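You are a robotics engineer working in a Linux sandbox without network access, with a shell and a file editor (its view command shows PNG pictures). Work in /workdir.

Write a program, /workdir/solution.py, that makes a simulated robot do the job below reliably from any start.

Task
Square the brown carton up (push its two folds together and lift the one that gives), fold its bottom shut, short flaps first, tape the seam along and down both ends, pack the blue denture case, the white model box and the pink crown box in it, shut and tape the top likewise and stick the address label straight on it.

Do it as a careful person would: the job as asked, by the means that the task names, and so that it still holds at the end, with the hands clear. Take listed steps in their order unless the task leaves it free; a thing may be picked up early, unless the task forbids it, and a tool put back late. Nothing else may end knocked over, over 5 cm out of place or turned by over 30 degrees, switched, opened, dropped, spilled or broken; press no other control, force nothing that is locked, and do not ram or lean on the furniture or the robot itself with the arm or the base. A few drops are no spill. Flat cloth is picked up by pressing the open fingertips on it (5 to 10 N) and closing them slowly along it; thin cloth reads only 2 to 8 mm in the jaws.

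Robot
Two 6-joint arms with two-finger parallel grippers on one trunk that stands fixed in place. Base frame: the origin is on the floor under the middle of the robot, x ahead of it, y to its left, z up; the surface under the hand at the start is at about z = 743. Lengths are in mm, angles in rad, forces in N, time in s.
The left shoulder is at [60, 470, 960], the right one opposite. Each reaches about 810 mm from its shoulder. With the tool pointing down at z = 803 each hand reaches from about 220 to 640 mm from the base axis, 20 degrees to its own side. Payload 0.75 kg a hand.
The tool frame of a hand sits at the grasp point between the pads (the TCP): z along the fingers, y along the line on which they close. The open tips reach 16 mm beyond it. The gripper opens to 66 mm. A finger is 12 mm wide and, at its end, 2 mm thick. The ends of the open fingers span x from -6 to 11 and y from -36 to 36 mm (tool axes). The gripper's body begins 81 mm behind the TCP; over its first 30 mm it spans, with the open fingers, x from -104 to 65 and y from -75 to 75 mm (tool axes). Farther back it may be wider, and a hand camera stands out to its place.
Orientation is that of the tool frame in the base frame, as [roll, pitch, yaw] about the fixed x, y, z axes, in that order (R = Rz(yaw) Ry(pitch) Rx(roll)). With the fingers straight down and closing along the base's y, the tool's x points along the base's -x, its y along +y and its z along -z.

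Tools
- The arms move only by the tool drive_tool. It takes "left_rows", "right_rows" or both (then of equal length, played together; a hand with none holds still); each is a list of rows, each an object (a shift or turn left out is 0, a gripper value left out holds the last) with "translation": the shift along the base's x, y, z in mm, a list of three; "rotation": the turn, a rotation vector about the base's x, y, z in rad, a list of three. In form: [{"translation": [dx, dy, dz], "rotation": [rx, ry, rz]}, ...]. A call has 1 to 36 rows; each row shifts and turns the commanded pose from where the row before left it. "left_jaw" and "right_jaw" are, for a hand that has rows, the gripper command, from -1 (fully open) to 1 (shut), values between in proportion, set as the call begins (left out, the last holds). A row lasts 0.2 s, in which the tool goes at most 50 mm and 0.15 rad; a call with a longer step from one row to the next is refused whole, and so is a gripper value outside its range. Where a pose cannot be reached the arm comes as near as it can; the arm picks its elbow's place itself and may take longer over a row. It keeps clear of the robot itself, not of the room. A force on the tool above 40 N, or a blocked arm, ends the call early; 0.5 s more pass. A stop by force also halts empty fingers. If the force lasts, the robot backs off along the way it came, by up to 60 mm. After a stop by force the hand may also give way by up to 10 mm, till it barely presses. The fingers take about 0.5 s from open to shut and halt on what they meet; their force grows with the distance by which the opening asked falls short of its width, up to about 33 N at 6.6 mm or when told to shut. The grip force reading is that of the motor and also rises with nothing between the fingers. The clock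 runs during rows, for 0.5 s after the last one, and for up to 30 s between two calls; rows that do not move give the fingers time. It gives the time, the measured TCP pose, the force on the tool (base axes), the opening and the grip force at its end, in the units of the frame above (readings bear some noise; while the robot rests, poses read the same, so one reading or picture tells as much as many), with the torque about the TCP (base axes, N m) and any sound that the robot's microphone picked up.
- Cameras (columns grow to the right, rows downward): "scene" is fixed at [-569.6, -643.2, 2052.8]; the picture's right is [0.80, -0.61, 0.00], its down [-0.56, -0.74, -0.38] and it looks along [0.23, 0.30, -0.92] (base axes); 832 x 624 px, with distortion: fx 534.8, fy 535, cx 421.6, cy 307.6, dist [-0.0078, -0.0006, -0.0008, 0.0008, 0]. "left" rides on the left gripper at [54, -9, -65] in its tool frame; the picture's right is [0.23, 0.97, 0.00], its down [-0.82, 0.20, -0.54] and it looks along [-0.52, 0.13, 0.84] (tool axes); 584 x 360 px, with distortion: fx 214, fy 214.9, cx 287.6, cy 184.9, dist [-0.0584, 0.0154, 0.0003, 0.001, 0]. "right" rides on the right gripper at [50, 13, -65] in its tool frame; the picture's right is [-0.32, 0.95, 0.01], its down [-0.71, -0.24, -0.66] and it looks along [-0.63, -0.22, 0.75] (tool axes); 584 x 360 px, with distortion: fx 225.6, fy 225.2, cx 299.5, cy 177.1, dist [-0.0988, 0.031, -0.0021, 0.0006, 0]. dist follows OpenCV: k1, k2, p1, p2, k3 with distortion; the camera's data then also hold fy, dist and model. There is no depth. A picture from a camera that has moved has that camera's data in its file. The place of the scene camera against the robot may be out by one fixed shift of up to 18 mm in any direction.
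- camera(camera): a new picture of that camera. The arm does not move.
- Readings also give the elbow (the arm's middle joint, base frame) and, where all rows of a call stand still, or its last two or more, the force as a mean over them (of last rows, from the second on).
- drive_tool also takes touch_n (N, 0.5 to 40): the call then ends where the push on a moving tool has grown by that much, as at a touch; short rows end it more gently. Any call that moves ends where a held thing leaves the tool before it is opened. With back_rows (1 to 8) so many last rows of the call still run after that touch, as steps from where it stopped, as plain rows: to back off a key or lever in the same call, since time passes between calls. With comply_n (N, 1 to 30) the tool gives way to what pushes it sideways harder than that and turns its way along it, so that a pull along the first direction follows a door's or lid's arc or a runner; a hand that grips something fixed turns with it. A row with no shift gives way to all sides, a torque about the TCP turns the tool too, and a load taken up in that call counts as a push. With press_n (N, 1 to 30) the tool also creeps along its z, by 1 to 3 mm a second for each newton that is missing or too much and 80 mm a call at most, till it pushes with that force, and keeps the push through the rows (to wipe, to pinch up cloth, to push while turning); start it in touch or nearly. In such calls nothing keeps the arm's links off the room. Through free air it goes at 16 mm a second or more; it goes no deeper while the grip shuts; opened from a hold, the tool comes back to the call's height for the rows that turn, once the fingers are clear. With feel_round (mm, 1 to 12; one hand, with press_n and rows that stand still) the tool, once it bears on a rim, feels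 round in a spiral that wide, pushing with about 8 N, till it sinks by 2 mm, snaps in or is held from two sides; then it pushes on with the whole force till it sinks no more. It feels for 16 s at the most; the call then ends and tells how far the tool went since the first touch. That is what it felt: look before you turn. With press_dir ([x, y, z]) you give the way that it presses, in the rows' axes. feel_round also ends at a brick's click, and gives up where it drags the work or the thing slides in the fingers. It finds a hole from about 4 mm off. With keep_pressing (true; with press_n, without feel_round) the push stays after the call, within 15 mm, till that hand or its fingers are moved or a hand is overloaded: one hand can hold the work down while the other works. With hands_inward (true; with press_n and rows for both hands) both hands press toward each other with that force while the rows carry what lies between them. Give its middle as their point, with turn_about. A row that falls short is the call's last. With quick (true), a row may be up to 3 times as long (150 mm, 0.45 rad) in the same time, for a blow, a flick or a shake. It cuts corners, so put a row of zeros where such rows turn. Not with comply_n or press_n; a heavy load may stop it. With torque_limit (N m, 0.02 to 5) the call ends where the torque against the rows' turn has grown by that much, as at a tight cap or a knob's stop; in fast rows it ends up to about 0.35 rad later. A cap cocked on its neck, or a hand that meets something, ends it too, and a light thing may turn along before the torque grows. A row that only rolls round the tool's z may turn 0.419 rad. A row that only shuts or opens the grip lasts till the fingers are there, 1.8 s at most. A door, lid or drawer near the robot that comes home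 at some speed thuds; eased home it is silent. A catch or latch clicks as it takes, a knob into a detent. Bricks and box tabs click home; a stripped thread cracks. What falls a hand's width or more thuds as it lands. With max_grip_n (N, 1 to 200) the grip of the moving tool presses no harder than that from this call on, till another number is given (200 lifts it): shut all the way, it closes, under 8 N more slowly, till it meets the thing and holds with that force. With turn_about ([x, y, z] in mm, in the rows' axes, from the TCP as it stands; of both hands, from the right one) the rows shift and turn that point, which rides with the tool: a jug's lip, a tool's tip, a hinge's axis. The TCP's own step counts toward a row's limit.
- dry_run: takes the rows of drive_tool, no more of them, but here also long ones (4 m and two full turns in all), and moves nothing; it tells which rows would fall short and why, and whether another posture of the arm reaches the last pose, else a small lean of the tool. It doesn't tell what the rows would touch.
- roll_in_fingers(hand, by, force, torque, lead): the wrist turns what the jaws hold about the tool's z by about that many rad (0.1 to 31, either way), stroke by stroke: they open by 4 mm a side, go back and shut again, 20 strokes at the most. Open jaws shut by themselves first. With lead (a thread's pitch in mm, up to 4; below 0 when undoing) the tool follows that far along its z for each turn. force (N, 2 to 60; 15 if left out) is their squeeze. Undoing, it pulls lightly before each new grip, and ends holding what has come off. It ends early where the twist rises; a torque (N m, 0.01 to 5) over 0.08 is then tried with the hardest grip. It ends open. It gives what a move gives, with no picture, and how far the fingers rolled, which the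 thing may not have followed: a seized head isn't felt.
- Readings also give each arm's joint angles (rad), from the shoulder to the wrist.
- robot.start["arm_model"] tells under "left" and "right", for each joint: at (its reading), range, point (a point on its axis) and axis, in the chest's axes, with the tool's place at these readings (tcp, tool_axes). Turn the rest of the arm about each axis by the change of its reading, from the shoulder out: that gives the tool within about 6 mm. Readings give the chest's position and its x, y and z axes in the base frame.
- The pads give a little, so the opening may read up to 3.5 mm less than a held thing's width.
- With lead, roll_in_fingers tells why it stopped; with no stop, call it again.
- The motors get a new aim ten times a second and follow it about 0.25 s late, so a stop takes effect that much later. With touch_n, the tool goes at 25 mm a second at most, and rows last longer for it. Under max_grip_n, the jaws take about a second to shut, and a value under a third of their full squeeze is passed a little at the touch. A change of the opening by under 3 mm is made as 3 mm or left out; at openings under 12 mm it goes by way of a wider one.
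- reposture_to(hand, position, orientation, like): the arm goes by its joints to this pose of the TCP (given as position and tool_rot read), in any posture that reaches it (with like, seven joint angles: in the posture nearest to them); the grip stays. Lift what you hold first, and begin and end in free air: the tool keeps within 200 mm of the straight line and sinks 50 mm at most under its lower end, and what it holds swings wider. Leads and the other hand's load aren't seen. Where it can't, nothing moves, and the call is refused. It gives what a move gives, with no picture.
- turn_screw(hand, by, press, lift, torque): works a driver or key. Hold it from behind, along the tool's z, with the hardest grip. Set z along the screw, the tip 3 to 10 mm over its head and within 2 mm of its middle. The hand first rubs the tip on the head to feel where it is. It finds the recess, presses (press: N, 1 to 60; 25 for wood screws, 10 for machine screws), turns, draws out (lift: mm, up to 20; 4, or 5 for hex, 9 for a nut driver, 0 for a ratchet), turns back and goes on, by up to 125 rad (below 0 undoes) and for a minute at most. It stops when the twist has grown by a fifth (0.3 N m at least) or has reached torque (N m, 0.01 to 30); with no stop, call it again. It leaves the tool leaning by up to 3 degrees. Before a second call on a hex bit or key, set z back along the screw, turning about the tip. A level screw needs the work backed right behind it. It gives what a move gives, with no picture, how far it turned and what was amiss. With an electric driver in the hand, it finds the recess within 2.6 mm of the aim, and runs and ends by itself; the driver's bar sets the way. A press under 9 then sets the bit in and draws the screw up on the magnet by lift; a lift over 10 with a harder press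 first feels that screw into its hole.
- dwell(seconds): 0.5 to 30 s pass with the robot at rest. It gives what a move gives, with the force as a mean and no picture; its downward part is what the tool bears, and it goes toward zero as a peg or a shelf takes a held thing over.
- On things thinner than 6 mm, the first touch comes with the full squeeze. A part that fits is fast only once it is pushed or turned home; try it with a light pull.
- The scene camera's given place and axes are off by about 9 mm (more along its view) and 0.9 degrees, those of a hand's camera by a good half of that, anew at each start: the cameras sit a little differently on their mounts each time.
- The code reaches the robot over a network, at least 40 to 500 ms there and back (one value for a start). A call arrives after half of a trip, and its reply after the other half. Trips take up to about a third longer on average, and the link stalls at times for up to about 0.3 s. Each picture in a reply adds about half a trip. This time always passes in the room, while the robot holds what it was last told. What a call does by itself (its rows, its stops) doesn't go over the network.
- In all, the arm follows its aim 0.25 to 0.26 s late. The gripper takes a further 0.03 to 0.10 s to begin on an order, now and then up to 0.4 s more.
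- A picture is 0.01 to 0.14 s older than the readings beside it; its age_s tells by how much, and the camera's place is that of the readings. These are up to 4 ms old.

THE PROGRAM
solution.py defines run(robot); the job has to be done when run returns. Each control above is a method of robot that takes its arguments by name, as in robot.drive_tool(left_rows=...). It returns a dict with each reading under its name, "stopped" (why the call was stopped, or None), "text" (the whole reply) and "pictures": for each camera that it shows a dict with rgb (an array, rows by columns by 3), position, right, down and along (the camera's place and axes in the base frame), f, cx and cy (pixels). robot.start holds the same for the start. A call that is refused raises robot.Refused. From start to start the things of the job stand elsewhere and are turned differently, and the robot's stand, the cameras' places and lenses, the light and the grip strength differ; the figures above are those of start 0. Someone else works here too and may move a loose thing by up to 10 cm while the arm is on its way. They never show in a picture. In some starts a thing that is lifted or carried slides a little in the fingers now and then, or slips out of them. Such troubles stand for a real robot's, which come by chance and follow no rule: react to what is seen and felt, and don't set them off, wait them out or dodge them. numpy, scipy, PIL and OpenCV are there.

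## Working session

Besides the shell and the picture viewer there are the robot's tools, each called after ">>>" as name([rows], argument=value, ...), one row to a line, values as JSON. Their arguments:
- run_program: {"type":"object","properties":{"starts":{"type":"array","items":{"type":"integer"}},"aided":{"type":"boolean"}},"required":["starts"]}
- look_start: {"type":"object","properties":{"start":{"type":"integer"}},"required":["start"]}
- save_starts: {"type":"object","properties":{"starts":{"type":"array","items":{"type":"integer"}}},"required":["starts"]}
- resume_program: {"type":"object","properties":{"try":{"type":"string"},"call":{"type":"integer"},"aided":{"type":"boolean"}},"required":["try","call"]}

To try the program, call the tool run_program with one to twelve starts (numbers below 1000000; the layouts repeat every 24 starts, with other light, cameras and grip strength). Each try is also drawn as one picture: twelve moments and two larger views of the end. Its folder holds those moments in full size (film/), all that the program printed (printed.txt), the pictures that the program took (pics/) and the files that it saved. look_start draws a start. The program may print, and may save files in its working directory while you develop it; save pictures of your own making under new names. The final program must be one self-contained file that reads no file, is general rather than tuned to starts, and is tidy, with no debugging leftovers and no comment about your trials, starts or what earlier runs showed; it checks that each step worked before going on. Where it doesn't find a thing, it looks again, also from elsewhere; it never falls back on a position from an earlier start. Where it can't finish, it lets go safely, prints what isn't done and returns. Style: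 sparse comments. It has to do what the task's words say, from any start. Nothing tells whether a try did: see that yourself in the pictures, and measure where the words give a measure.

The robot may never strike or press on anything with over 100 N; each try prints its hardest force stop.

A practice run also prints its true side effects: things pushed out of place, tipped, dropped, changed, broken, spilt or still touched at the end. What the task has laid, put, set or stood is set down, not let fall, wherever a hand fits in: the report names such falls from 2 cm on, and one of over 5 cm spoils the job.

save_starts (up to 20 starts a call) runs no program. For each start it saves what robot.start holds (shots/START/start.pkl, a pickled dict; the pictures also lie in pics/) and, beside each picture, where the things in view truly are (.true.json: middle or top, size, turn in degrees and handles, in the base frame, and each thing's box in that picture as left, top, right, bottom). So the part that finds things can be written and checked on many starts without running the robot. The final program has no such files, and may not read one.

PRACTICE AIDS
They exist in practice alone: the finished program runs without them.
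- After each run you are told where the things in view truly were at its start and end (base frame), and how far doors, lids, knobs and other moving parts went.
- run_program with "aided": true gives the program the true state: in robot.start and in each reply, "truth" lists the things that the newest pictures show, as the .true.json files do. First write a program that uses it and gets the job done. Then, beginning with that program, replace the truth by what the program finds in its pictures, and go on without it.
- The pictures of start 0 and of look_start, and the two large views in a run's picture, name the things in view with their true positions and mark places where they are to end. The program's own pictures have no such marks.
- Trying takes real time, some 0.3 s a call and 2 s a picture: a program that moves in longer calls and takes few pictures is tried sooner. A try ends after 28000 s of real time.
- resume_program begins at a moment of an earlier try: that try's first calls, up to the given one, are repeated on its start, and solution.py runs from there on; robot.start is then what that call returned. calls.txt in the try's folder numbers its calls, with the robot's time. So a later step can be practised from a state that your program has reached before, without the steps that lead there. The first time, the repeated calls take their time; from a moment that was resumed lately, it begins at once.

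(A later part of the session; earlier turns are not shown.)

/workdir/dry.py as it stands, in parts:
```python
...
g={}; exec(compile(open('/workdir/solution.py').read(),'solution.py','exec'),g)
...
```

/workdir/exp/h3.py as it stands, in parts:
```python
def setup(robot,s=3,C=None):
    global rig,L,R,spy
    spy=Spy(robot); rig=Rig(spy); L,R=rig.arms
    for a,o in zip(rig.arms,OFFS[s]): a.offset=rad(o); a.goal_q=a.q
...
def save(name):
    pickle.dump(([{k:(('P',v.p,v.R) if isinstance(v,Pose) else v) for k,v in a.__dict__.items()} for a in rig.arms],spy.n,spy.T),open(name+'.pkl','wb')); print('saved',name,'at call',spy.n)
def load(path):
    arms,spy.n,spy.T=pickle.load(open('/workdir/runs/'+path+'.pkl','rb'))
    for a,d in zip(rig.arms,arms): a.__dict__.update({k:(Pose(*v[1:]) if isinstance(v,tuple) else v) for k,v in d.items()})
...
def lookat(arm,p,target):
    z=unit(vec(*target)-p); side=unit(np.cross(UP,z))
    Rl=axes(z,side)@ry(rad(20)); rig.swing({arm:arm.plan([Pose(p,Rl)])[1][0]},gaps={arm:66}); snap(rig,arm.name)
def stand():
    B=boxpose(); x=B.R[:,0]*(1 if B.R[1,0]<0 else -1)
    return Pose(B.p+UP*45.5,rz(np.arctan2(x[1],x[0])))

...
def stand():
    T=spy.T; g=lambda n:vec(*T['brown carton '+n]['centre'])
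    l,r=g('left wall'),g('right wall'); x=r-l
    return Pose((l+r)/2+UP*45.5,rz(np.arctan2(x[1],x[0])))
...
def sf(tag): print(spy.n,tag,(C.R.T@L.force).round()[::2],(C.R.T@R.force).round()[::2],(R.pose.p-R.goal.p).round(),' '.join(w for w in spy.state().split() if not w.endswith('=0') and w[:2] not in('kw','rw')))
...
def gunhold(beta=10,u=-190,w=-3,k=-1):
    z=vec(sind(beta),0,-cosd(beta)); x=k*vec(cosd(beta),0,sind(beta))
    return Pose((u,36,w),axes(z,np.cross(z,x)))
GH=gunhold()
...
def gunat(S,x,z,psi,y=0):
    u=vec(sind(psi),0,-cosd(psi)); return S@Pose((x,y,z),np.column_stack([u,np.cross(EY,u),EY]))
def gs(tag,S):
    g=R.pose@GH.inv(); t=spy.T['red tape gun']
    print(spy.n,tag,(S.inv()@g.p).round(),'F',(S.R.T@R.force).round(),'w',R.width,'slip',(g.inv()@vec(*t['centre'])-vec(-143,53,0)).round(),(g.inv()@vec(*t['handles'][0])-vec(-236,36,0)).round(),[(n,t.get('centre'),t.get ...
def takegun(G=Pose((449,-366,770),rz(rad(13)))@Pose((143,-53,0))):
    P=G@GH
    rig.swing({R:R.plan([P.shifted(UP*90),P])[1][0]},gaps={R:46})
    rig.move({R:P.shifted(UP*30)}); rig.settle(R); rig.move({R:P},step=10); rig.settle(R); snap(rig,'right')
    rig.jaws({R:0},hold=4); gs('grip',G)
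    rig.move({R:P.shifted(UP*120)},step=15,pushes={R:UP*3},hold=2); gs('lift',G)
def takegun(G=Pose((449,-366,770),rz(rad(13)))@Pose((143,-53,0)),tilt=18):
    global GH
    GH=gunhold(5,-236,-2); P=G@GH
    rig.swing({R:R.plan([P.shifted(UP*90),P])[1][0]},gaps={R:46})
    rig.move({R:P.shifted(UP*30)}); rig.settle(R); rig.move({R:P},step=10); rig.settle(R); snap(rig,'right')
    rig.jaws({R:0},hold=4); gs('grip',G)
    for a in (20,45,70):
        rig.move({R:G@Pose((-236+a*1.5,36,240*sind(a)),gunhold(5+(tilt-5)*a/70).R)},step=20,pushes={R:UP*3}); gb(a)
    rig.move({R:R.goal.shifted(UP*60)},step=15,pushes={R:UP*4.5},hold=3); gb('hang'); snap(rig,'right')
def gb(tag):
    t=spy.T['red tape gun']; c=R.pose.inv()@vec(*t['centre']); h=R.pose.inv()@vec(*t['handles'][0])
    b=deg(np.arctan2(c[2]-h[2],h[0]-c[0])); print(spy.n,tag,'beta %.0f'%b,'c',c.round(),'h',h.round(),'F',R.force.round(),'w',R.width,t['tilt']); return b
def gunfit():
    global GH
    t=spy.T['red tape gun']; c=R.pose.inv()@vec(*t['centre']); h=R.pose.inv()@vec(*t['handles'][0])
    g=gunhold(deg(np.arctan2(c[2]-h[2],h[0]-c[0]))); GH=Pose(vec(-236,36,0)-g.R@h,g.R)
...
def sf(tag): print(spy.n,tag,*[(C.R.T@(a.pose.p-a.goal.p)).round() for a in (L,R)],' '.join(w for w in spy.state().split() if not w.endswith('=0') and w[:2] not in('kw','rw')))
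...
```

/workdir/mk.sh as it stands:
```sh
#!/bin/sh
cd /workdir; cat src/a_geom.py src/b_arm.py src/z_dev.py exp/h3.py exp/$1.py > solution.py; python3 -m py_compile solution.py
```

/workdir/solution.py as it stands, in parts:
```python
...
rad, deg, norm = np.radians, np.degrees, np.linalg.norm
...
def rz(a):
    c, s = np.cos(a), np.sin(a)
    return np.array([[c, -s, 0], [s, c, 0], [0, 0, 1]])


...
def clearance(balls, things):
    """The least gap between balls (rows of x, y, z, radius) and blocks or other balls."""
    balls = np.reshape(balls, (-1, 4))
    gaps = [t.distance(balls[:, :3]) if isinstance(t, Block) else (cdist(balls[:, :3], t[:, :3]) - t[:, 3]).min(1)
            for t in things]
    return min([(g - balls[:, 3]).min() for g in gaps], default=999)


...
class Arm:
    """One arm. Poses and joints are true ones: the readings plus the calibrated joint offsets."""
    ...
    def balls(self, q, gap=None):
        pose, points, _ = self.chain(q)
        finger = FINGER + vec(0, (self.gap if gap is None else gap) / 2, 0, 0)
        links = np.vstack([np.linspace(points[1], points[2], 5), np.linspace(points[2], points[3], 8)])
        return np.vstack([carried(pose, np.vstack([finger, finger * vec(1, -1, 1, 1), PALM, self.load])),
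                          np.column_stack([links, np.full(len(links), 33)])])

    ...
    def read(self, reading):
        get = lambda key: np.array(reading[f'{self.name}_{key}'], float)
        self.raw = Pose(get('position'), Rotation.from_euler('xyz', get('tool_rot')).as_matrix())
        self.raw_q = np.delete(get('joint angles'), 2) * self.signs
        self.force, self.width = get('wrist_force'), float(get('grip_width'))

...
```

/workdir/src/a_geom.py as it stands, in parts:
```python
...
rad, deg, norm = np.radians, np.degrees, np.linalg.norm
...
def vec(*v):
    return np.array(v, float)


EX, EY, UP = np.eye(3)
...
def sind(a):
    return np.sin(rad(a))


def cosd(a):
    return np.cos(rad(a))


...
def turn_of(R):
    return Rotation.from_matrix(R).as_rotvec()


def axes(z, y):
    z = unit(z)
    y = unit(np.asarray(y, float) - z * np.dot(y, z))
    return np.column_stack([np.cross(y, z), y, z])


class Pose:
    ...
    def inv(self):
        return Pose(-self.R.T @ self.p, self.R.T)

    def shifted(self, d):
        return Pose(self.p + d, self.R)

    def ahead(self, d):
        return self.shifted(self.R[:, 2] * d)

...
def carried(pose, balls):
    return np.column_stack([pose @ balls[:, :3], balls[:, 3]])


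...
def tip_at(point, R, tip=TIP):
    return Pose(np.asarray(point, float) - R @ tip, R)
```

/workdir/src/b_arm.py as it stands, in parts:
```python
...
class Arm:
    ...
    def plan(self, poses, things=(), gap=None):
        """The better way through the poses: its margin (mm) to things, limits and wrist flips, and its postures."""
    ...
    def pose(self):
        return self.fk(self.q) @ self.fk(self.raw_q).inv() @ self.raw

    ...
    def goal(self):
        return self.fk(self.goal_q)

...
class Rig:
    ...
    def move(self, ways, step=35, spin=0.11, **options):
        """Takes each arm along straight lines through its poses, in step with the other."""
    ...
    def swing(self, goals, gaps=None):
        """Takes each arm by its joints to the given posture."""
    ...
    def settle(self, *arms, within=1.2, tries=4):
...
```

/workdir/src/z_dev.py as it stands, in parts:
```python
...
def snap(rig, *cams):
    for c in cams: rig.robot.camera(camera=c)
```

View /workdir/runs/042_start3/film.png

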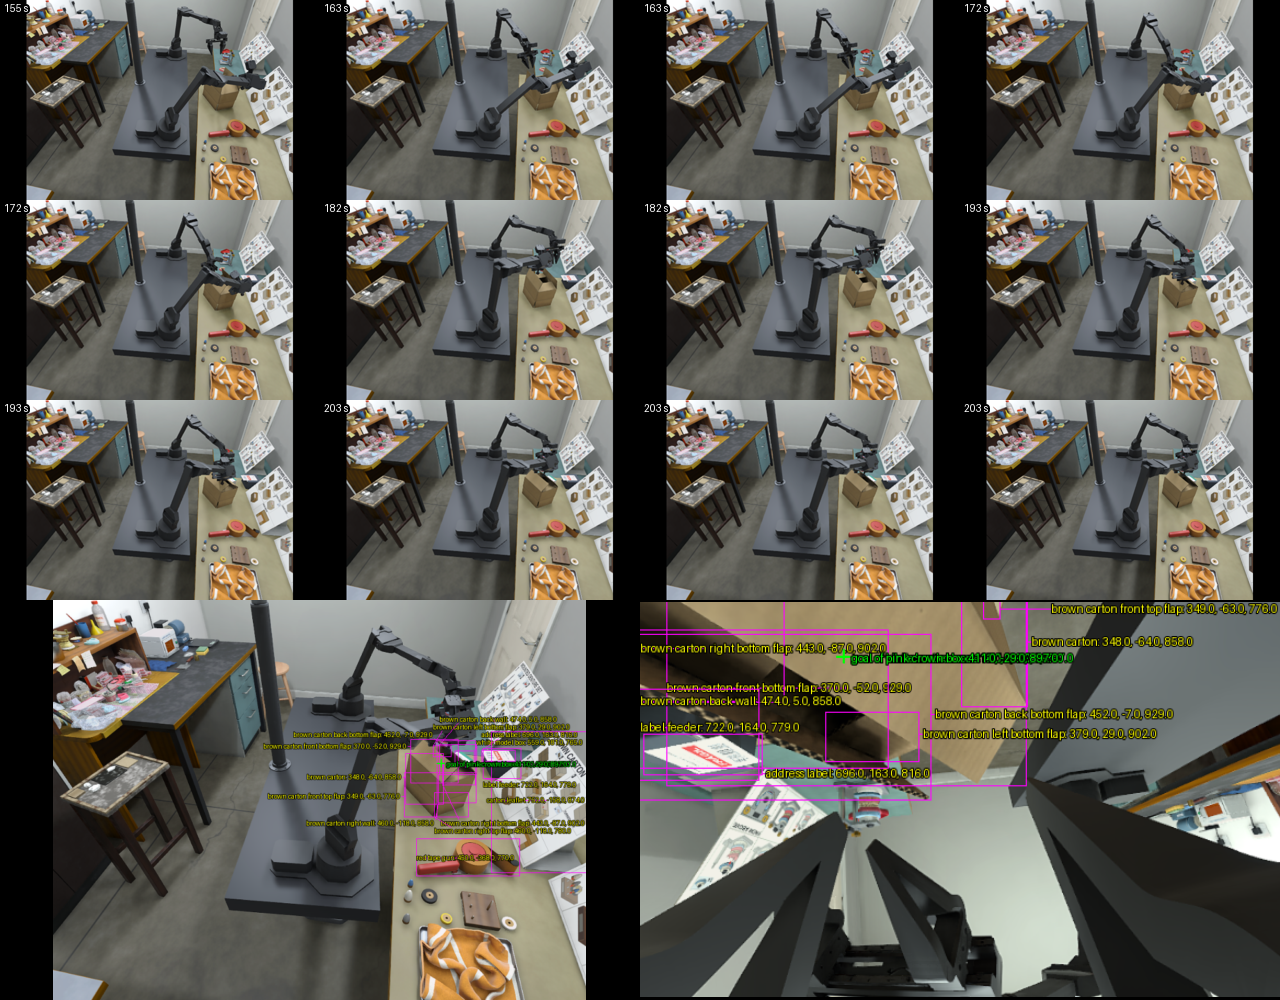

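```bash
cd /workdir && cat >> exp/h3.py <<'EOF'
GUN=vec((0,0,14,15),(0,0,-14,15),(-35,18,0,30),*[(-107+30*cosd(a),60+30*sind(a),0,29) for a in range(0,360,60)],(-180,36,0,18),(-210,36,0,18))
def palm(S,x,y,z,az=40,t=58):
    d=vec(sind(az),cosd(az),0); zz=d*sind(t)-UP*cosd(t); xx=d*cosd(t)+UP*sind(t)
    return S@tip_at(vec(x,y,z+2),axes(zz,np.cross(zz,xx)),vec(-3,0,16))
EOF
cat > exp/e23.py <<'EOF'
def run(robot):
    global GH
    setup(robot); load('042_start3/b'); S=stand()
    rig.move({a:a.goal.ahead(-70) for a in (L,R)})
    rig.swing({L:L.plan([palm(S,40,35,110),palm(S,30,18,0)])[1][0]},gaps={L:0})
    takegun(); gunfit()
    if 'dry' in os.environ.get('D',''): g=gunhold(93); GH=Pose(vec(-236,36,0)-g.R@vec(-15,4,13),g.R)
    R.load=carried(GH.inv(),GUN); print(GH.p,deg(turn_of(GH.R)))
    rig.move({L:palm(S,45,35,60)}); snap(rig,'scene'); save('g')
    for z,y,f in ((35,32,5),(15,25,9),(0,18,12)):
        rig.move({L:palm(S,20+y*.7,y,z)},step=7,pushes={L:-UP*f}); sf(z)
    G=lambda x,z,psi:gunat(S,x,z,psi)@GH
    rig.move({R:[R.goal.shifted(UP*60),G(130,40,-20).shifted(S.R[:,1]*90),G(0,30,-25).shifted(S.R[:,1]*80),G(-140,25,-20),G(-135,-45,-8)]},step=30); rig.settle(R)
    snap(rig,'right'); gs('by',S); gunfit(); pickle.dump((GH.p,GH.R),open('gh.pkl','wb')); save('a')
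EOF
./mk.sh e23 && D=dry python3 dry.py -v
```

```text
    left room 0.84 jump 0.08 [-44.  21.  73. -22.  51.  36.] end [-43.  17.  74. -22.  54.  36.]
    right room 0.57 jump 0.09 [  34.   11.   84. -142.  -71.  107.] end [  34.   11.   84. -142.  -71.  107.]
    arms 7 at 39/40 [626, 21]
    left room 0.55 jump 0.03 [-65.  38.  57.  55.  57. 106.] end [-65.  38.  57.  55.  57. 106.]
    arms -11 at 2/40 [627, 503, 21]
    right room 0.57 jump 0.06 [  34.   11.   84. -142.  -71.  107.] end [ 12.   2. 130.   0.  43.  -1.]
    right room 0.77 jump 0.11 [ 12.  12. 133.   0.  30.  -1.] end [ 12.  12. 133.   0.  30.  -1.]
    right room 0.77 jump 0.04 [ 12.  17. 134.   0.  24.  -1.] end [ 12.  17. 134.   0.  24.  -1.]
    right room 0.78 jump 0.05 [ 12.  14. 133.   0.  27.  -1.] end [ 12.   6. 127.   0.  39.  -1.]
    right room 0.92 jump 0.05 [ 12.   4. 125.   0.  41.  -1.] end [ 12.  -0. 115.   0.  52.  -1.]
    right room 1.14 jump 0.05 [ 12.  -0. 112.   0.  53.  -1.] end [ 12.   0. 104.   0.  58.  -1.]
    right room 1.01 jump 0.04 [12. -1. 94.  0. 69. -1.] end [12. -1. 94.  0. 69. -1.]
[-248.2   32.   -15.7] [-0. 87. -0.]
    left room 0.49 jump 0.06 [-65.  41.  61.  59.  53.  99.] end [-65.  41.  61.  59.  53.  99.]
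saved g at call 111
    left room 0.48 jump 0.02 [-65.  42.  64.  62.  51.  94.] end [-65.  42.  64.  62.  51.  94.]
    left room 0.47 jump 0.02 [-66.  43.  67.  64.  50.  90.] end [-66.  43.  67.  64.  50.  90.]
    left room 0.46 jump 0.02 [-67.  43.  70.  67.  50.  86.] end [-67.  43.  70.  67.  50.  86.]Traceback (most recent call last):
  File "/workdir/dry.py", line 24, in <module>
    g['run'](Fake())
    ~~~~~~~~^^^^^^^^
  File "solution.py", line 634, in run
    rig.move({R:[R.goal.shifted(UP*60),G(130,40,-20).shifted(S.R[:,1]*90),G(0,30,-25).shifted(S.R[:,1]*80),G(-140,25,-20),G(-135,-45,-8)]},step=30); rig.settle(R)
    ~~~~~~~~^^^^^^^^^^^^^^^^^^^^^^^^^^^^^^^^^^^^^^^^^^^^^^^^^^^^^^^^^^^^^^^^^^^^^^^^^^^^^^^^^^^^^^^^^^^^^^^^^^^^^^^^^^^^^^^^^^^^^^^^^^^^^^^^^^^^^^^
  File "solution.py", line 319, in move
    raise Failed(f'the {arm.name} arm does not reach {b.p.round()} {deg(q).round()}')
Failed: the right arm does not reach [ 565. -155. 1188.] [ 21.  41.   8.  13. 121.   7.]
```

```bash
cd /workdir && cat > reach1.py <<'EOF'
import pickle,numpy as np,sys
g={}; exec(open('solution.py').read(),g); globals().update(g)
st0=pickle.load(open('shots/3/start.pkl','rb')); L=Arm('left',st0); R=Arm('right',st0)
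def gh(beta,u=-228):
    g=gunhold(beta); return Pose(vec(u,36,0)-g.R@vec(0,0,14),g.R)
for beta in (90,110):
  GH=gh(beta); R.load=carried(GH.inv(),GUN); R.gap=22; L.gap=0
  for yaw in (-80,-95,-110,-125):
    print('beta',beta,'yaw',yaw,' (right margin/left margin/clear)')
    for x in (330,370,410):
        row=[]
        for y in (-20,-60,-100,-140):
            S=Pose((x,y,905),rz(rad(yaw))); G=lambda x,z,psi:gunat(S,x,z,psi)@GH
            m,tr=R.plan([G(-140,25,-30),G(-135,-48,-10),G(-116,-48,-10),G(-116,0,-20),G(-104,14,-30),G(-50,14,-30),G(0,14,-35),G(104,14,-40),G(116,-50,-45),G(140,-75,-45)])
            best=max((min(L.plan([palm(S,45,35,60,az),palm(S,32,18,0,az),palm(S,10,-45,0,az)])[0]*2,c),az,c) for az in (10,25,40,55) for c in [clearance(L.balls(L.plan([palm(S,32,18,0,az)])[1][0]),[R.balls(q) for q in tr[:5]])])
            row.append('%4.0f/%4.0f/%3.0f az%2d'%(m,best[0],best[2],best[1]))
        print('  x',x,' | '.join(row))
EOF
python3 reach1.py
```

```text
beta 90 yaw -80  (right margin/left margin/clear)
  x 330 -163/ -12/-12 az10 | -140/  21/ 21 az10 | -119/   9/  9 az25 |   28/ -14/-14 az40
  x 370 -175/ -17/-17 az10 | -152/ -19/-19 az25 | -131/   9/  9 az25 | -112/ -14/-14 az40
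  x 410 -189/ -24/-24 az10 | -166/ -18/-18 az25 | -145/ -15/-15 az40 | -126/ -19/-19 az55
beta 90 yaw -95  (right margin/left margin/clear)
  x 330 -171/ -13/-13 az10 | -148/  11/ 11 az10 | -127/  36/ 36 az10 | -108/   9/  9 az25
  x 370 -184/ -27/-27 az10 | -161/  -8/ -8 az10 | -140/  -3/ -3 az25 | -121/ -14/-14 az40
  x 410 -199/ -34/-34 az10 | -176/ -21/-21 az10 | -155/ -24/-24 az25 | -135/ -14/-14 az40
beta 90 yaw -110  (right margin/left margin/clear)
  x 330 -175/  -2/ -2 az10 | -153/  11/ 11 az10 | -132/  36/ 36 az10 | -113/  35/ 36 az10
  x 370 -189/ -23/-23 az10 | -167/  -3/ -3 az10 | -146/  16/ 16 az10 | -127/   9/  9 az25
  x 410 -205/ -29/-29 az10 | -182/ -18/-18 az10 | -162/  -4/ -4 az10 | -143/  -6/ -6 az25
beta 90 yaw -125  (right margin/left margin/clear)
  x 330 -176/  10/ 10 az10 | -154/  21/ 21 az10 | -134/  36/ 36 az10 | -115/  36/ 36 az10
  x 370 -191/ -13/-13 az10 | -169/  11/ 11 az10 | -149/  21/ 21 az10 | -130/  36/ 36 az10
  x 410 -208/ -27/-27 az10 | -186/ -11/-11 az10 | -165/   6/  6 az10 | -147/  19/ 19 az10
beta 110 yaw -80  (right margin/left margin/clear)
  x 330 -135/  31/ 31 az10 | -113/  36/ 36 az10 |   46/   9/  9 az25 |   47/ -14/-14 az40
  x 370 -144/  16/ 16 az10 | -122/   9/  9 az25 |   24/   9/  9 az25 |   47/ -14/-14 az40
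  x 410 -154/  -1/ -1 az10 | -132/   9/  9 az25 | -112/ -14/-14 az40 |   45/ -19/-19 az55
beta 110 yaw -95  (right margin/left margin/clear)
  x 330 -152/   7/  7 az10 | -129/  36/ 36 az10 | -108/  36/ 36 az10 |   47/   9/  9 az25
  x 370 -162/  -6/ -6 az10 | -139/  25/ 25 az10 | -117/   9/  9 az25 |   34/ -14/-14 az40
  x 410 -174/ -17/-17 az10 | -150/   6/  6 az10 | -129/   9/  9 az25 | -109/ -14/-14 az40
beta 110 yaw -110  (right margin/left margin/clear)
  x 330 -167/  10/ 10 az10 | -143/  26/ 26 az10 | -121/  36/ 36 az10 |   24/  35/ 36 az10
  x 370 -178/  -3/ -3 az10 | -154/  11/ 11 az10 | -132/  36/ 36 az10 | -112/   9/  9 az25
  x 410 -191/ -25/-25 az10 | -167/  -1/ -1 az10 | -145/  18/ 18 az10 | -125/   9/  9 az25
beta 110 yaw -125  (right margin/left margin/clear)
  x 330 -179/  11/ 11 az10 | -155/  26/ 26 az10 | -133/  36/ 36 az10 | -112/  36/ 36 az10
  x 370 -191/ -11/-11 az10 | -167/  20/ 20 az10 | -145/  29/ 29 az10 | -125/  36/ 36 az10
  x 410 -205/ -24/-24 az10 | -181/  -3/ -3 az10 | -159/  16/ 16 az10 | -139/  33/ 33 az10
```

```bash
cd /workdir && cat lay.py ortho.py; python3 - <<'EOF'
import json,glob
t=json.load(open(sorted(glob.glob('/workdir/shots/3/**/*scene*.true.json',recursive=True))[0]))
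for x in t['things']:
    if 'carton' not in x['name'] or 'leaflet' in x['name']: print(x)
EOF
```

```text
import json,glob,sys,pickle,numpy as np
from PIL import Image,ImageDraw
def things(s):
    T={}
    for f in glob.glob(f'shots/{s}/pics/*.true.json'):
        for t in json.load(open(f))['things']: T[t['name']]=t
    return T
if __name__=='__main__':
    ss=eval(sys.argv[1]); W,H=330,215;k=.25;cols=5
    M=Image.new('RGB',(W*cols,H*((len(ss)+cols-1)//cols)),'white');d=ImageDraw.Draw(M)
    for i,s in enumerate(ss):
        ox,oy=(i%cols)*W,(i//cols)*H
        P=lambda x,y:(ox+W/2-(y+50)*k,oy+H-5-(x-40)*k)
        d.rectangle([ox,oy,ox+W,oy+H],outline='gray');d.text((ox+3,oy+3),str(s),fill='black')
        for y in(470,-470): d.ellipse([*P(75,y+15),*P(45,y-15)],fill='black')
        d.line([P(155,550),P(155,-550)],fill='black');d.line([P(100,0),P(800,0)],fill='#ccc');d.line([P(400,500),P(400,-500)],fill='#ccc')
        for n,t in things(s).items():
            if 'size' not in t or 'centre' not in t: continue
            c=np.array(t['centre'][:2]);a=np.radians(t.get('yaw',0));u=np.array([np.cos(a),np.sin(a)]);v=np.array([-u[1],u[0]]);sx,sy=t['size'][:2]
            col={'brown carton':'brown','blue denture case':'blue','white model box':'green','pink crown box':'magenta','address label':'black','red tape gun':'red'}.get(n,'#aaa')
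            if n=='brown carton':
                c=c+70*u;sx=340
                d.polygon([P(*(c+u*a_*sx/2+v*b_*231/2)) for a_,b_ in((1,1),(1,-1),(-1,-1),(-1,1))],outline=col)
            if abs(c[1]+50)>640 or c[0]>880: continue
            if 'leaflet' in n: sy=sy*abs(np.cos(np.radians(t.get('tilt',0))))
            d.polygon([P(*(c+u*a_*sx/2+v*b_*sy/2)) for a_,b_ in((1,1),(1,-1),(-1,-1),(-1,1))],outline=col)
    M.save('v/a.png')
import pickle,sys,numpy as np,cv2
from lay import things
ss=eval(sys.argv[1]);k=float(sys.argv[2]);cols=int(sys.argv[3]);out=[]
for s in ss:
    st=pickle.load(open(f'shots/{s}/start.pkl','rb'));p=st['pictures']['scene'];T=things(s)
    z=[t['foot_top_z'][0] for n,t in T.items() if n in('pink crown box','white model box','blue denture case')][0]
    Y,X=np.meshgrid(np.arange(550,-750,-1/k),np.arange(900,100,-1/k))
    P=np.stack([X,Y,0*X+z],-1)-p['position'];c=P@np.array([p['right'],p['down'],p['along']]).T
    u=c[...,0]/c[...,2]*p['f']+p['cx'];v=c[...,1]/c[...,2]*p['f']+p['cy']
    im=cv2.remap(np.array(p['rgb'])[...,::-1],u.astype('f'),v.astype('f'),cv2.INTER_CUBIC)
    cv2.drawMarker(im,(int(550*k),int(500*k)),(0,0,255),0,14);cv2.putText(im,str(s),(5,20),0,.7,(0,255,255),2);out.append(im)
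cv2.imwrite('v/a.png',np.vstack([np.hstack(out[i:i+cols]) for i in range(0,len(out),cols)]))
{'name': 'blue denture case', 'centre': [373.0, 136.0, 761.0], 'size': [84.0, 58.0, 39.0], 'yaw': 132.0, 'tilt': 0, 'foot_top_z': [741.0, 780.0], 'box': [554, 244, 589, 274]}
{'name': 'white model box', 'centre': [559.0, 181.0, 765.0], 'size': [80.0, 56.0, 47.0], 'yaw': -59.0, 'tilt': 0, 'foot_top_z': [741.0, 788.0], 'box': [618, 235, 657, 269]}
{'name': 'pink crown box', 'centre': [458.0, 172.0, 754.0], 'size': [46.0, 38.0, 26.0], 'yaw': 147.0, 'tilt': 0, 'foot_top_z': [741.0, 767.0], 'box': [589, 246, 611, 264]}
{'name': 'address label', 'centre': [696.0, 163.0, 816.0], 'size': [76.0, 114.0, 0.0], 'yaw': -87.0, 'tilt': 0, 'foot_top_z': [816.0, 817.0], 'box': [669, 234, 721, 251]}
```

```bash
cd /workdir && python3 ortho.py "list(range(24))" 0.3 6 && python3 -c "
import cv2; print(cv2.imread('/workdir/v/a.png').shape)"
```

```text
(960, 2340, 3)
```

View /workdir/v/a.png

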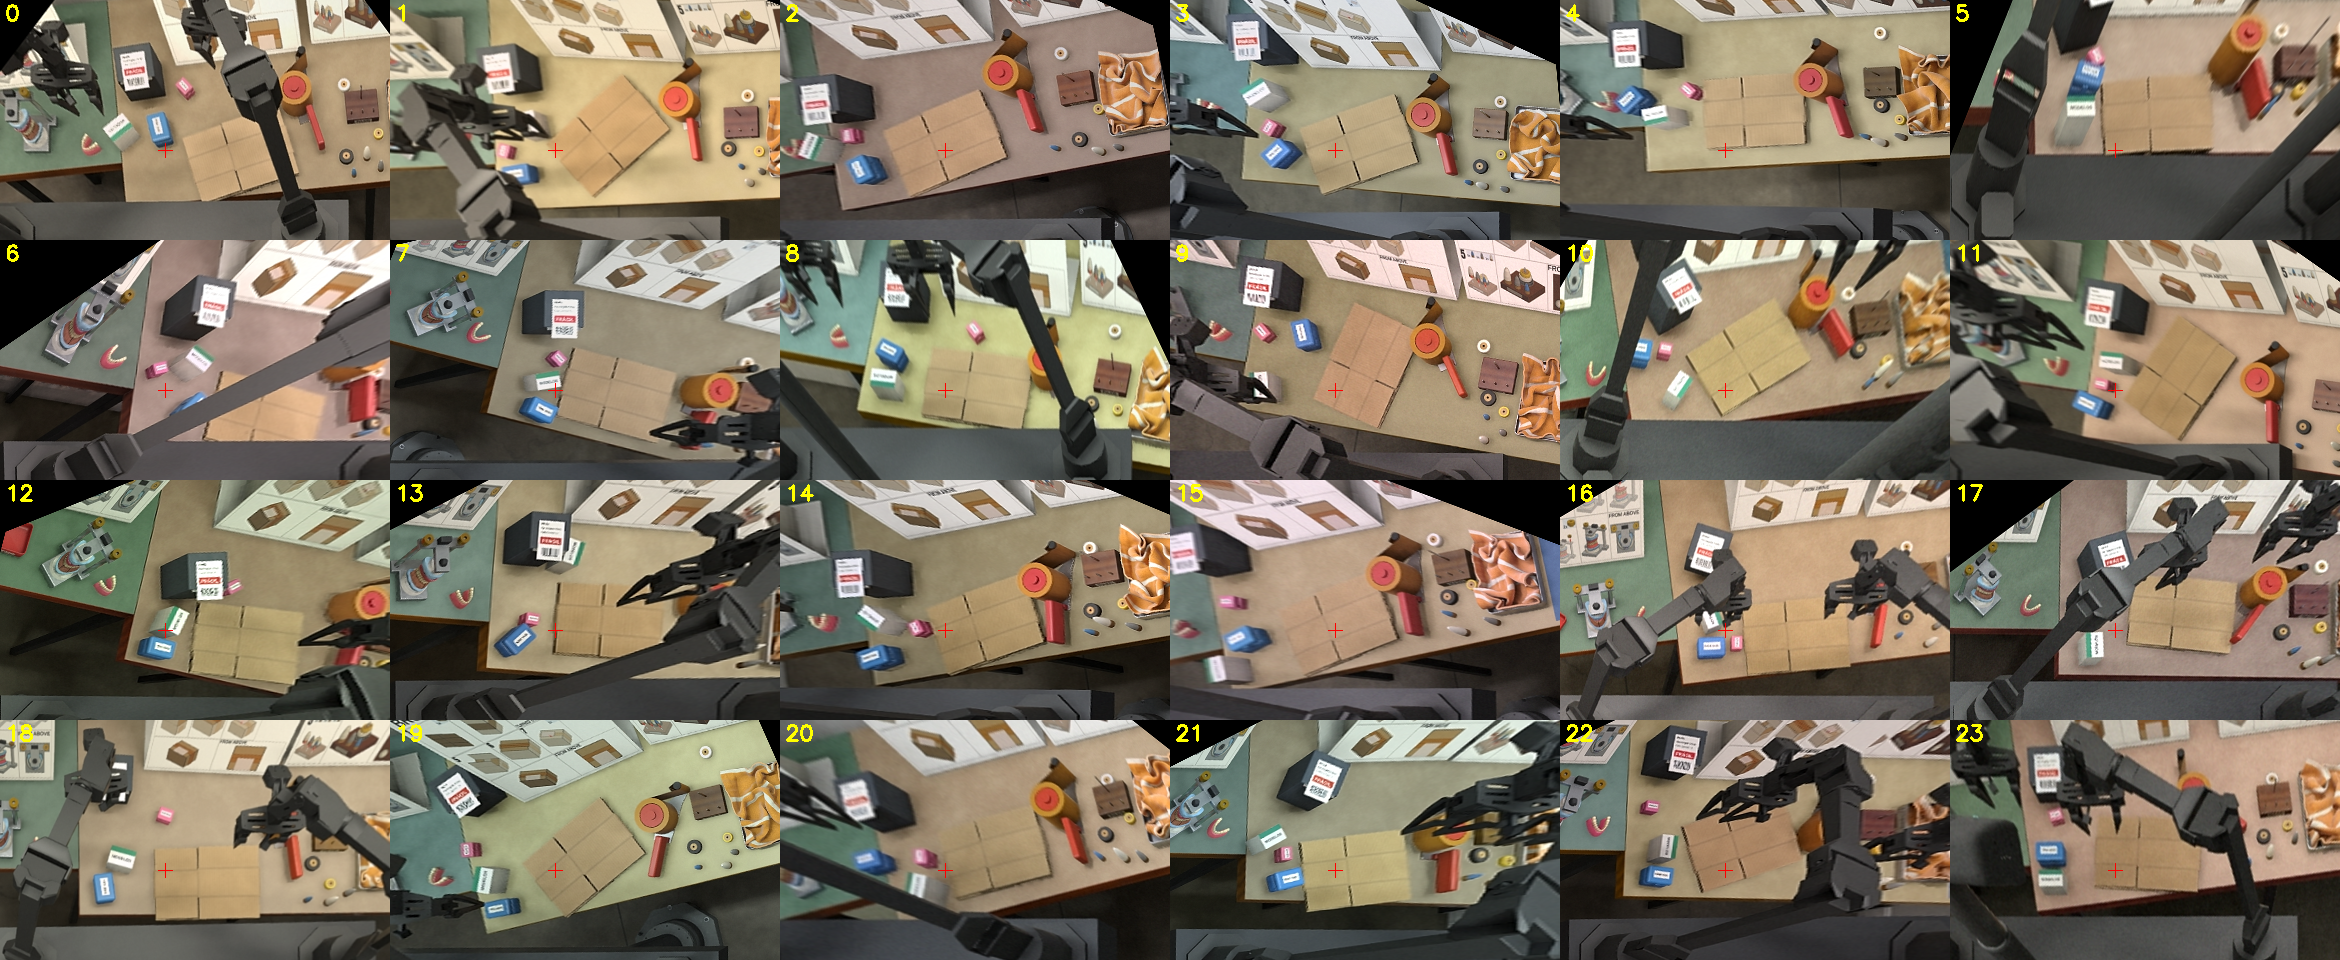

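```bash
cd /workdir && sed -i 's/for beta in (90,110)/for beta in (125,140)/; s/for yaw in (-80,-95,-110,-125)/for yaw in (-70,-85,-100,-115)/; s/for x in (330,370,410)/for x in (350,410,470)/; s/for az in (10,25,40,55)/for az in (10,25,40,55,70)/' reach1.py && python3 reach1.py
```

```text
beta 125 yaw -70  (right margin/left margin/clear)
  x 350   17/  36/ 36 az10 |   47/   9/  9 az25 |   47/ -14/-14 az40 |   47/ -19/-19 az55
  x 410 -114/   9/  9 az25 |   45/   9/  9 az25 |   47/ -14/-14 az40 |   47/ -19/-19 az55
  x 470 -129/   9/  9 az25 | -108/ -14/-14 az40 |   47/ -19/-19 az55 |   47/-229/-36 az70
beta 125 yaw -85  (right margin/left margin/clear)
  x 350 -127/  36/ 36 az10 |   10/  36/ 36 az10 |   48/   9/  9 az25 |   47/ -14/-14 az40
  x 410 -139/  23/ 23 az10 | -117/   9/  9 az25 |   39/   9/  9 az25 |   47/ -19/-19 az55
  x 470 -155/  -4/ -4 az10 | -133/   8/  8 az25 | -112/ -14/-14 az40 |   45/-234/-19 az55
beta 125 yaw -100  (right margin/left margin/clear)
  x 350 -151/  13/ 13 az10 | -127/  36/ 36 az10 |    8/  36/ 36 az10 |   46/   9/  9 az25
  x 410 -165/  -5/ -5 az10 | -141/  22/ 22 az10 | -119/   9/  9 az25 |   33/ -14/-14 az40
  x 470 -183/ -25/-25 az10 | -159/  -7/ -7 az10 | -137/   2/  2 az25 | -116/-236/-14 az40
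beta 125 yaw -115  (right margin/left margin/clear)
  x 350 -173/  13/ 13 az10 | -148/  26/ 26 az10 | -125/  36/ 36 az10 |   16/  36/ 36 az10
  x 410 -189/ -21/-21 az10 | -164/  10/ 10 az10 | -141/  28/ 28 az10 | -119/   9/  9 az25
  x 470 -210/ -31/-31 az10 | -185/ -18/-18 az10 | -161/   3/  3 az10 | -140/-232/-22 az40
beta 140 yaw -70  (right margin/left margin/clear)
  x 350   47/  18/ 18 az10 |   47/   9/  9 az25 |   48/ -14/-14 az40 |   45/ -19/-19 az55
  x 410   47/   9/  9 az25 |   48/   9/  9 az25 |   47/ -14/-14 az40 |   46/ -19/-19 az55
  x 470   18/   9/  9 az25 |   47/ -14/-14 az40 |   47/ -19/-19 az55 |   47/-229/-36 az70
beta 140 yaw -85  (right margin/left margin/clear)
  x 350 -111/  32/ 32 az10 |   27/  36/ 36 az10 |   39/   9/  9 az25 |   35/ -14/-14 az40
  x 410 -121/  36/ 36 az10 |   30/   9/  9 az25 |   43/   9/  9 az25 |   46/ -19/-19 az55
  x 470 -134/  30/ 30 az10 | -111/   9/  9 az25 |   47/ -14/-14 az40 |   47/-234/-19 az55
beta 140 yaw -100  (right margin/left margin/clear)
  x 350 -141/  27/ 27 az10 | -116/  36/ 36 az10 |   28/  36/ 36 az10 |   19/   9/  9 az25
  x 410 -152/   8/  8 az10 | -128/  36/ 36 az10 | -111/   9/  9 az25 |   29/ -14/-14 az40
  x 470 -168/ -12/-12 az10 | -143/  17/ 17 az10 | -120/   9/  9 az25 |   21/-236/-14 az40
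beta 140 yaw -115  (right margin/left margin/clear)
  x 350 -169/  16/ 16 az10 | -143/  33/ 33 az10 | -119/  36/ 36 az10 |   32/  36/ 36 az10
  x 410 -183/ -12/-12 az10 | -157/  17/ 17 az10 | -133/  36/ 36 az10 | -110/   9/  9 az25
  x 470 -201/ -37/-37 az10 | -175/  -2/ -2 az10 | -151/  14/ 14 az10 | -129/-232/-14 az40
```

```bash
cd /workdir && cat > exp/e23.py <<'EOF'
def run(robot):
    global GH
    setup(robot); load('042_start3/b'); S=stand()
    rig.move({a:a.goal.ahead(-70) for a in (L,R)})
    takegun(tilt=62); lookat(L,vec(380,-20,1120),R.pose.p-UP*100); gb('seen'); gunfit()
    if 'dry' in os.environ.get('D',''): g=gunhold(137); GH=Pose(vec(-236,36,0)-g.R@vec(-15,4,13),g.R)
    R.load=carried(GH.inv(),GUN); print(GH.p,deg(turn_of(GH.R)))
    P=lambda y,z:palm(S,35+y*.6,y,z,az=32)
    rig.swing({L:L.plan([P(35,110),P(18,0)])[1][0]},gaps={L:0})
    rig.move({L:P(35,60)}); save('g')
    for z,y,f in ((35,32,5),(15,25,9),(0,18,12)):
        rig.move({L:P(y,z)},step=7,pushes={L:-UP*f}); snap(rig,'left'); sf(z)
    G=lambda x,z,psi:gunat(S,x,z,psi)@GH
    rig.move({R:[R.goal.shifted(UP*100),G(130,60,-20).shifted(S.R[:,1]*70),G(0,50,-25).shifted(S.R[:,1]*60),G(-140,30,-25),G(-135,-45,-8)]},step=30); rig.settle(R)
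    snap(rig,'left','scene'); gs('by',S); gunfit(); pickle.dump((GH.p,GH.R),open('gh.pkl','wb')); save('a')
EOF
./mk.sh e23 && D=dry python3 dry.py
```

```text
    right room 0.69 jump 0.47 [ 12. -12. 138.  -5.  -8.   4.] end [ 12. -12. 138.  -5.  -8.   4.]
    right room 0.71 jump 0.86 [ 12. -14. 137.  -9.  -5.   8.] end [ 12. -19. 131.   7.   6.  -7.]
[-233.9   32.   -19.7] [-0. 43. -0.]
saved g at call 111
saved a at call 116
```

```bash
cd /workdir && python3 - <<'EOF'
s=open('exp/e23.py').read()
s=s.replace("takegun(tilt=62); lookat(L,vec(380,-20,1120),R.pose.p-UP*100); gb('seen'); gunfit()",
"""takegun(); T=lambda t:Pose((570,-350,1170),rz(rad(13))@gunhold(t).R)
    rig.move({R:[T(25),T(62)]},hold=3); lookat(L,vec(380,20,1150),R.pose.p-UP*100); gb('tilted'); rig.move({R:T(45)}); snap(rig,'left'); gb('seen'); gunfit()""").replace("R.goal.shifted(UP*100),","")
open('exp/e23.py','w').write(s)
EOF
./mk.sh e23 && D=dry python3 dry.py
```

```text
[-233.9   32.   -19.7] [-0. 43. -0.]
saved g at call 112
saved a at call 117
```

>>> resume_program(try="042_start3", call=108, aided=true)

```text
start 3: the program crashed; ended at 246 s after 33 calls; force stops 0; side effects: wj carton back bottom is still touched; wj carton is still touched; wj carton front bottom is still touched; picture: runs/043_start3/film.png
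truly, at the start (base frame, mm): brown carton middle [384.0, -32.0, 743.0], turned -72.0 degrees; blue denture case middle [373.0, 136.0, 761.0], turned 132.0 degrees; brown carton inside top [347.0, -44.0, 815.0], turned -72.0 degrees; white model box middle [559.0, 181.0, 765.0], turned -59.0 degrees; pink crown box middle [458.0, 172.0, 754.0], turned 147.0 degrees; address label middle [696.0, 163.0, 816.0], turned -87.0 degrees; brown carton back bottom flap middle [351.0, -190.0, 752.0], turned to 0.0 degrees (shut 90.0, open 0.0); brown carton front bottom flap middle [307.0, -57.0, 743.0], turned to 0.0 degrees (shut 90.0, open 0.0); brown carton left bottom flap middle [301.0, -28.0, 749.0], turned to 0.0 degrees (shut 90.0, open 0.0); brown carton back wall middle [428.0, -164.0, 752.0], turned to 178.0 degrees (shut 90.0, open 0.0); brown carton left wall middle [375.0, -3.0, 749.0], turned to 2.0 degrees (shut 90.0, open 0.0); brown carton right bottom flap middle [365.0, -217.0, 745.0], turned to -0.0 degrees (shut 90.0, open 0.0); brown carton left top flap middle [448.0, 21.0, 749.0], turned to 0.0 degrees (shut 90.0, open 0.0); brown carton right wall middle [438.0, -193.0, 745.0], turned to 2.0 degrees (shut 90.0, open 0.0); brown carton back top flap middle [506.0, -139.0, 752.0], turned to 0.0 degrees (shut 90.0, open 0.0); brown carton front top flap middle [461.0, -6.0, 743.0], turned to 0.0 degrees (shut 90.0, open 0.0)
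truly, at the end (base frame, mm): brown carton middle [339.0, -65.0, 857.0], turned -62.0 degrees; white model box middle [559.0, 181.0, 765.0], turned -59.0 degrees; address label middle [696.0, 163.0, 816.0], turned -87.0 degrees; brown carton back bottom flap middle [434.0, -14.0, 903.0], turned to 90.0 degrees (shut 90.0, open 0.0); brown carton right bottom flap middle [434.0, -89.0, 899.0], turned to 89.7 degrees (shut 90.0, open 0.0); brown carton front bottom flap middle [370.0, -48.0, 907.0], turned to 83.3 degrees (shut 90.0, open 0.0); brown carton back wall middle [465.0, 3.0, 858.0], turned to 90.3 degrees (shut 90.0, open 0.0); brown carton right wall middle [451.0, -120.0, 858.0], turned to 89.7 degrees (shut 90.0, open 0.0); brown carton left bottom flap middle [370.0, 27.0, 899.0], turned to 89.7 degrees (shut 90.0, open 0.0); brown carton right top flap middle [451.0, -120.0, 780.0], turned to 0.2 degrees (shut 90.0, open 0.0); brown carton front top flap middle [341.0, -63.0, 776.0], turned to 4.4 degrees (shut 90.0, open 0.0); carton leaflet middle [752.0, -158.0, 874.0], turned -92.0 degrees; red tape gun middle [451.0, -365.0, 770.0], turned 12.0 degrees; label feeder middle [722.0, 164.0, 779.0], turned -87.0 degrees
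truly, parts that move: brown carton back bottom flap turns from 90 (shut) to 0 (open) degrees: 0 at the start, -1.4 to 90 on the way, 90 at the end; brown carton front bottom flap turns from 90 (shut) to 0 (open) degrees: 0 at the start, -1.5 to 88.4 on the way, 83.3 at the end; brown carton left bottom flap turns from 90 (shut) to 0 (open) degrees: 0 at the start, 0 to 89.7 on the way, 89.7 at the end; brown carton back wall turns from 90 (shut) to 0 (open) degrees: 178 at the start, 88.5 to 178 on the way, 90.3 at the end; brown carton left wall turns from 90 (shut) to 0 (open) degrees: 2 at the start, 2 to 91.5 on the way, 89.9 at the end; brown carton right bottom flap turns from 90 (shut) to 0 (open) degrees: -0 at the start, -0 to 92.2 on the way, 89.7 at the end; brown carton left top flap turns from 90 (shut) to 0 (open) degrees: 0 at the start, 0 to 0 on the way, -0 at the end; brown carton right wall turns from 90 (shut) to 0 (open) degrees: 2 at the start, 2 to 91.5 on the way, 89.7 at the end
121 grip [-2. -3. -3.] F [1. 0. 3.] w 21.8 slip [3. 1. 2.] [2. 3. 1.] []
   #122 stopped in row 5 (right hand): the held thing left the tool; the commanded pose is now the measured one
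122 20 beta 8 c [-57.  21.  80.] h [36.  5. 66.] F [ 2. -1.  0.] w 0.0 0
123 45 beta 15 c [ 24.  18. 177.] h [115.   3. 153.] F [ 1. -1. -4.] w 0.0 0
124 70 beta 19 c [ 91.  16. 214.] h [179.   2. 183.] F [-6. -1. -2.] w 0.0 0
125 hang beta 20 c [115.  15. 274.] h [203.   0. 242.] F [ 1.  0. -3.] w 0.0 0
130 tilted beta 65 c [429.  12.  69.] h [470.  -4. -16.] F [8. 1. 4.] w 0.0 0
132 seen beta 48 c [389.  10. 190.] h [453.  -5. 120.] F [-7. -2. -4.] w 0.0 0
[-20.4  40.5 415.7] [  0.  132.3   0. ]
saved g at call 135
137 35 [ 1. -2.  2.] [-1.  3. 16.] C=[348, -63, 858] y-61 t90 fb=46 ft=1 kb=53 lb=86 rb=87
139 15 [-2.  5. -3.] [-1.  3. 16.] C=[340, -65, 857] y-61 t90 fb=72 ft=4 kb=73 lb=88 rb=88
141 0 [-2. 10. -1.] [-1.  3. 16.] C=[339, -65, 857] y-62 t90 fb=83 ft=4 kb=90 lb=89 rb=89
Traceback (most recent call last):
  File "solution.py", line 636, in run
    rig.move({R:[G(130,60,-20).shifted(S.R[:,1]*70),G(0,50,-25).shifted(S.R[:,1]*60),G(-140,30,-25),G(-135,-45,-8)]},step=30); rig.settle(R)
    ~~~~~~~~^^^^^^^^^^^^^^^^^^^^^^^^^^^^^^^^^^^^^^^^^^^^^^^^^^^^^^^^^^^^^^^^^^^^^^^^^^^^^^^^^^^^^^^^^^^^^^^^^^^^^^^^^^^^^^^^^
  File "solution.py", line 319, in move
    raise Failed(f'the {arm.name} arm does not reach {b.p.round()} {deg(q).round()}')
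<run_path>.Failed: the right arm does not reach [884. 119. 997.] [ 20.  49.   3.   1. 101.   3.]
```

```bash
cd /workdir; sed -i 's/GH=gunhold(5,-236,-2)/GH=gunhold(5,-236,9)/; s/(-236+a\*1.5,36,240\*sind(a))/(-236+a*1.5,36,9+240*sind(a))/' exp/h3.py && sed -i 's/takegun(); T=/takegun(); assert R.width>10; T=/' exp/e23.py && ./mk.sh e23 && D=dry python3 dry.py
```

```text
[-233.9   32.   -19.7] [-0. 43. -0.]
saved g at call 112
saved a at call 117
```

>>> resume_program(try="042_start3", call=108, aided=true)

```text
start 3: the program ran to its end; ended at 255 s after 39 calls; force stops 0; side effects: wj carton back bottom is still touched; wj gun is still touched; wj carton front bottom is still touched; picture: runs/044_start3/film.png
truly, at the start (base frame, mm): brown carton middle [384.0, -32.0, 743.0], turned -72.0 degrees; blue denture case middle [373.0, 136.0, 761.0], turned 132.0 degrees; brown carton inside top [347.0, -44.0, 815.0], turned -72.0 degrees; white model box middle [559.0, 181.0, 765.0], turned -59.0 degrees; pink crown box middle [458.0, 172.0, 754.0], turned 147.0 degrees; address label middle [696.0, 163.0, 816.0], turned -87.0 degrees; brown carton back bottom flap middle [351.0, -190.0, 752.0], turned to 0.0 degrees (shut 90.0, open 0.0); brown carton front bottom flap middle [307.0, -57.0, 743.0], turned to 0.0 degrees (shut 90.0, open 0.0); brown carton left bottom flap middle [301.0, -28.0, 749.0], turned to 0.0 degrees (shut 90.0, open 0.0); brown carton back wall middle [428.0, -164.0, 752.0], turned to 178.0 degrees (shut 90.0, open 0.0); brown carton left wall middle [375.0, -3.0, 749.0], turned to 2.0 degrees (shut 90.0, open 0.0); brown carton right bottom flap middle [365.0, -217.0, 745.0], turned to -0.0 degrees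 (shut 90.0, open 0.0); brown carton left top flap middle [448.0, 21.0, 749.0], turned to 0.0 degrees (shut 90.0, open 0.0); brown carton right wall middle [438.0, -193.0, 745.0], turned to 2.0 degrees (shut 90.0, open 0.0); brown carton back top flap middle [506.0, -139.0, 752.0], turned to 0.0 degrees (shut 90.0, open 0.0); brown carton front top flap middle [461.0, -6.0, 743.0], turned to 0.0 degrees (shut 90.0, open 0.0)
truly, at the end (base frame, mm): brown carton middle [339.0, -65.0, 857.0], turned -61.0 degrees; white model box middle [559.0, 181.0, 765.0], turned -59.0 degrees; pink crown box middle [458.0, 172.0, 754.0], turned 147.0 degrees; address label middle [696.0, 163.0, 816.0], turned -87.0 degrees; brown carton back bottom flap middle [433.0, -13.0, 903.0], turned to 90.0 degrees (shut 90.0, open 0.0); brown carton right bottom flap middle [434.0, -88.0, 899.0], turned to 89.7 degrees (shut 90.0, open 0.0); brown carton front bottom flap middle [370.0, -48.0, 907.0], turned to 83.3 degrees (shut 90.0, open 0.0); brown carton back wall middle [464.0, 5.0, 858.0], turned to 90.3 degrees (shut 90.0, open 0.0); brown carton right wall middle [452.0, -119.0, 857.0], turned to 89.7 degrees (shut 90.0, open 0.0); brown carton left bottom flap middle [369.0, 27.0, 899.0], turned to 89.7 degrees (shut 90.0, open 0.0); red tape gun middle [335.0, 117.0, 1005.0], turned 91.0 degrees; brown carton right top flap middle [451.0, -119.0, 780.0], turned to 0.2 degrees (shut 90.0, open 0.0); brown carton left wall middle [352.0, 58.0, 858.0], turned to 89.7 degrees (shut 90.0, open 0.0); brown carton front top flap middle [341.0, -64.0, 776.0], turned to 4.8 degrees (shut 90.0, open 0.0); carton leaflet middle [752.0, -158.0, 874.0], turned -92.0 degrees; label feeder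 middle [722.0, 164.0, 779.0], turned -87.0 degrees
truly, parts that move: brown carton back bottom flap turns from 90 (shut) to 0 (open) degrees: 0 at the start, 0 to 90 on the way, 90 at the end; brown carton front bottom flap turns from 90 (shut) to 0 (open) degrees: 0 at the start, 0 to 83.3 on the way, 83.3 at the end; brown carton left bottom flap turns from 90 (shut) to 0 (open) degrees: 0 at the start, 0 to 89.7 on the way, 89.7 at the end; brown carton back wall turns from 90 (shut) to 0 (open) degrees: 178 at the start, 90.1 to 178 on the way, 90.3 at the end; brown carton left wall turns from 90 (shut) to 0 (open) degrees: 2 at the start, 2 to 89.7 on the way, 89.7 at the end; brown carton right bottom flap turns from 90 (shut) to 0 (open) degrees: -0 at the start, -0 to 89.7 on the way, 89.7 at the end; brown carton left top flap turns from 90 (shut) to 0 (open) degrees: 0 at the start, 0 to 0 on the way, 0 at the end; brown carton right wall turns from 90 (shut) to 0 (open) degrees: 2 at the start, 2 to 89.9 on the way, 89.7 at the end
120 grip [ 1. -3. -0.] F [-4. -1.  4.] w 21.8 slip [-0.  2.  0.] [-1.  4. -0.] []
121 20 beta 29 c [-82.  21.  54.] h [-0.  4.  9.] F [ 0.  0. -9.] w 21.8 20
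122 45 beta 59 c [-49.  21.  92.] h [-2.  4. 11.] F [ 2. -1. -9.] w 21.8 47
123 70 beta 82 c [-15.  22. 106.] h [-3.  5. 13.] F [-7. -2. -7.] w 21.8 65
124 hang beta 82 c [-15.  22. 106.] h [-3.  5. 13.] F [ 2. -1. -8.] w 21.8 65
129 tilted beta 130 c [61. 23. 90.] h [ 1.  6. 19.] F [11.  1. -0.] w 21.8 68
131 seen beta 130 c [59. 23. 89.] h [-1.  5. 18.] F [-8. -2. -9.] w 21.8 85
[-248.7   31.1  -12.5] [-0.  49.6 -0. ]
saved g at call 134
136 35 [ 1. -1.  2.] [-0. -1.  2.] C=[348, -63, 858] y-61 t90 fb=47 ft=1 kb=54 lb=86 rb=87
138 15 [-2.  5. -2.] [-0. -1.  2.] C=[341, -65, 857] y-60 t90 fb=71 ft=4 kb=73 lb=88 rb=88
140 0 [-3. 10. -0.] [-0. -1.  2.] C=[339, -65, 857] y-61 t90 fb=83 ft=4 kb=90 lb=89 rb=89
147 by [-134.    2.  -46.] F [-2.  1.  0.] w 21.8 slip [ 1. -2.  2.] [ 1.  0. -3.] []
saved a at call 147
```

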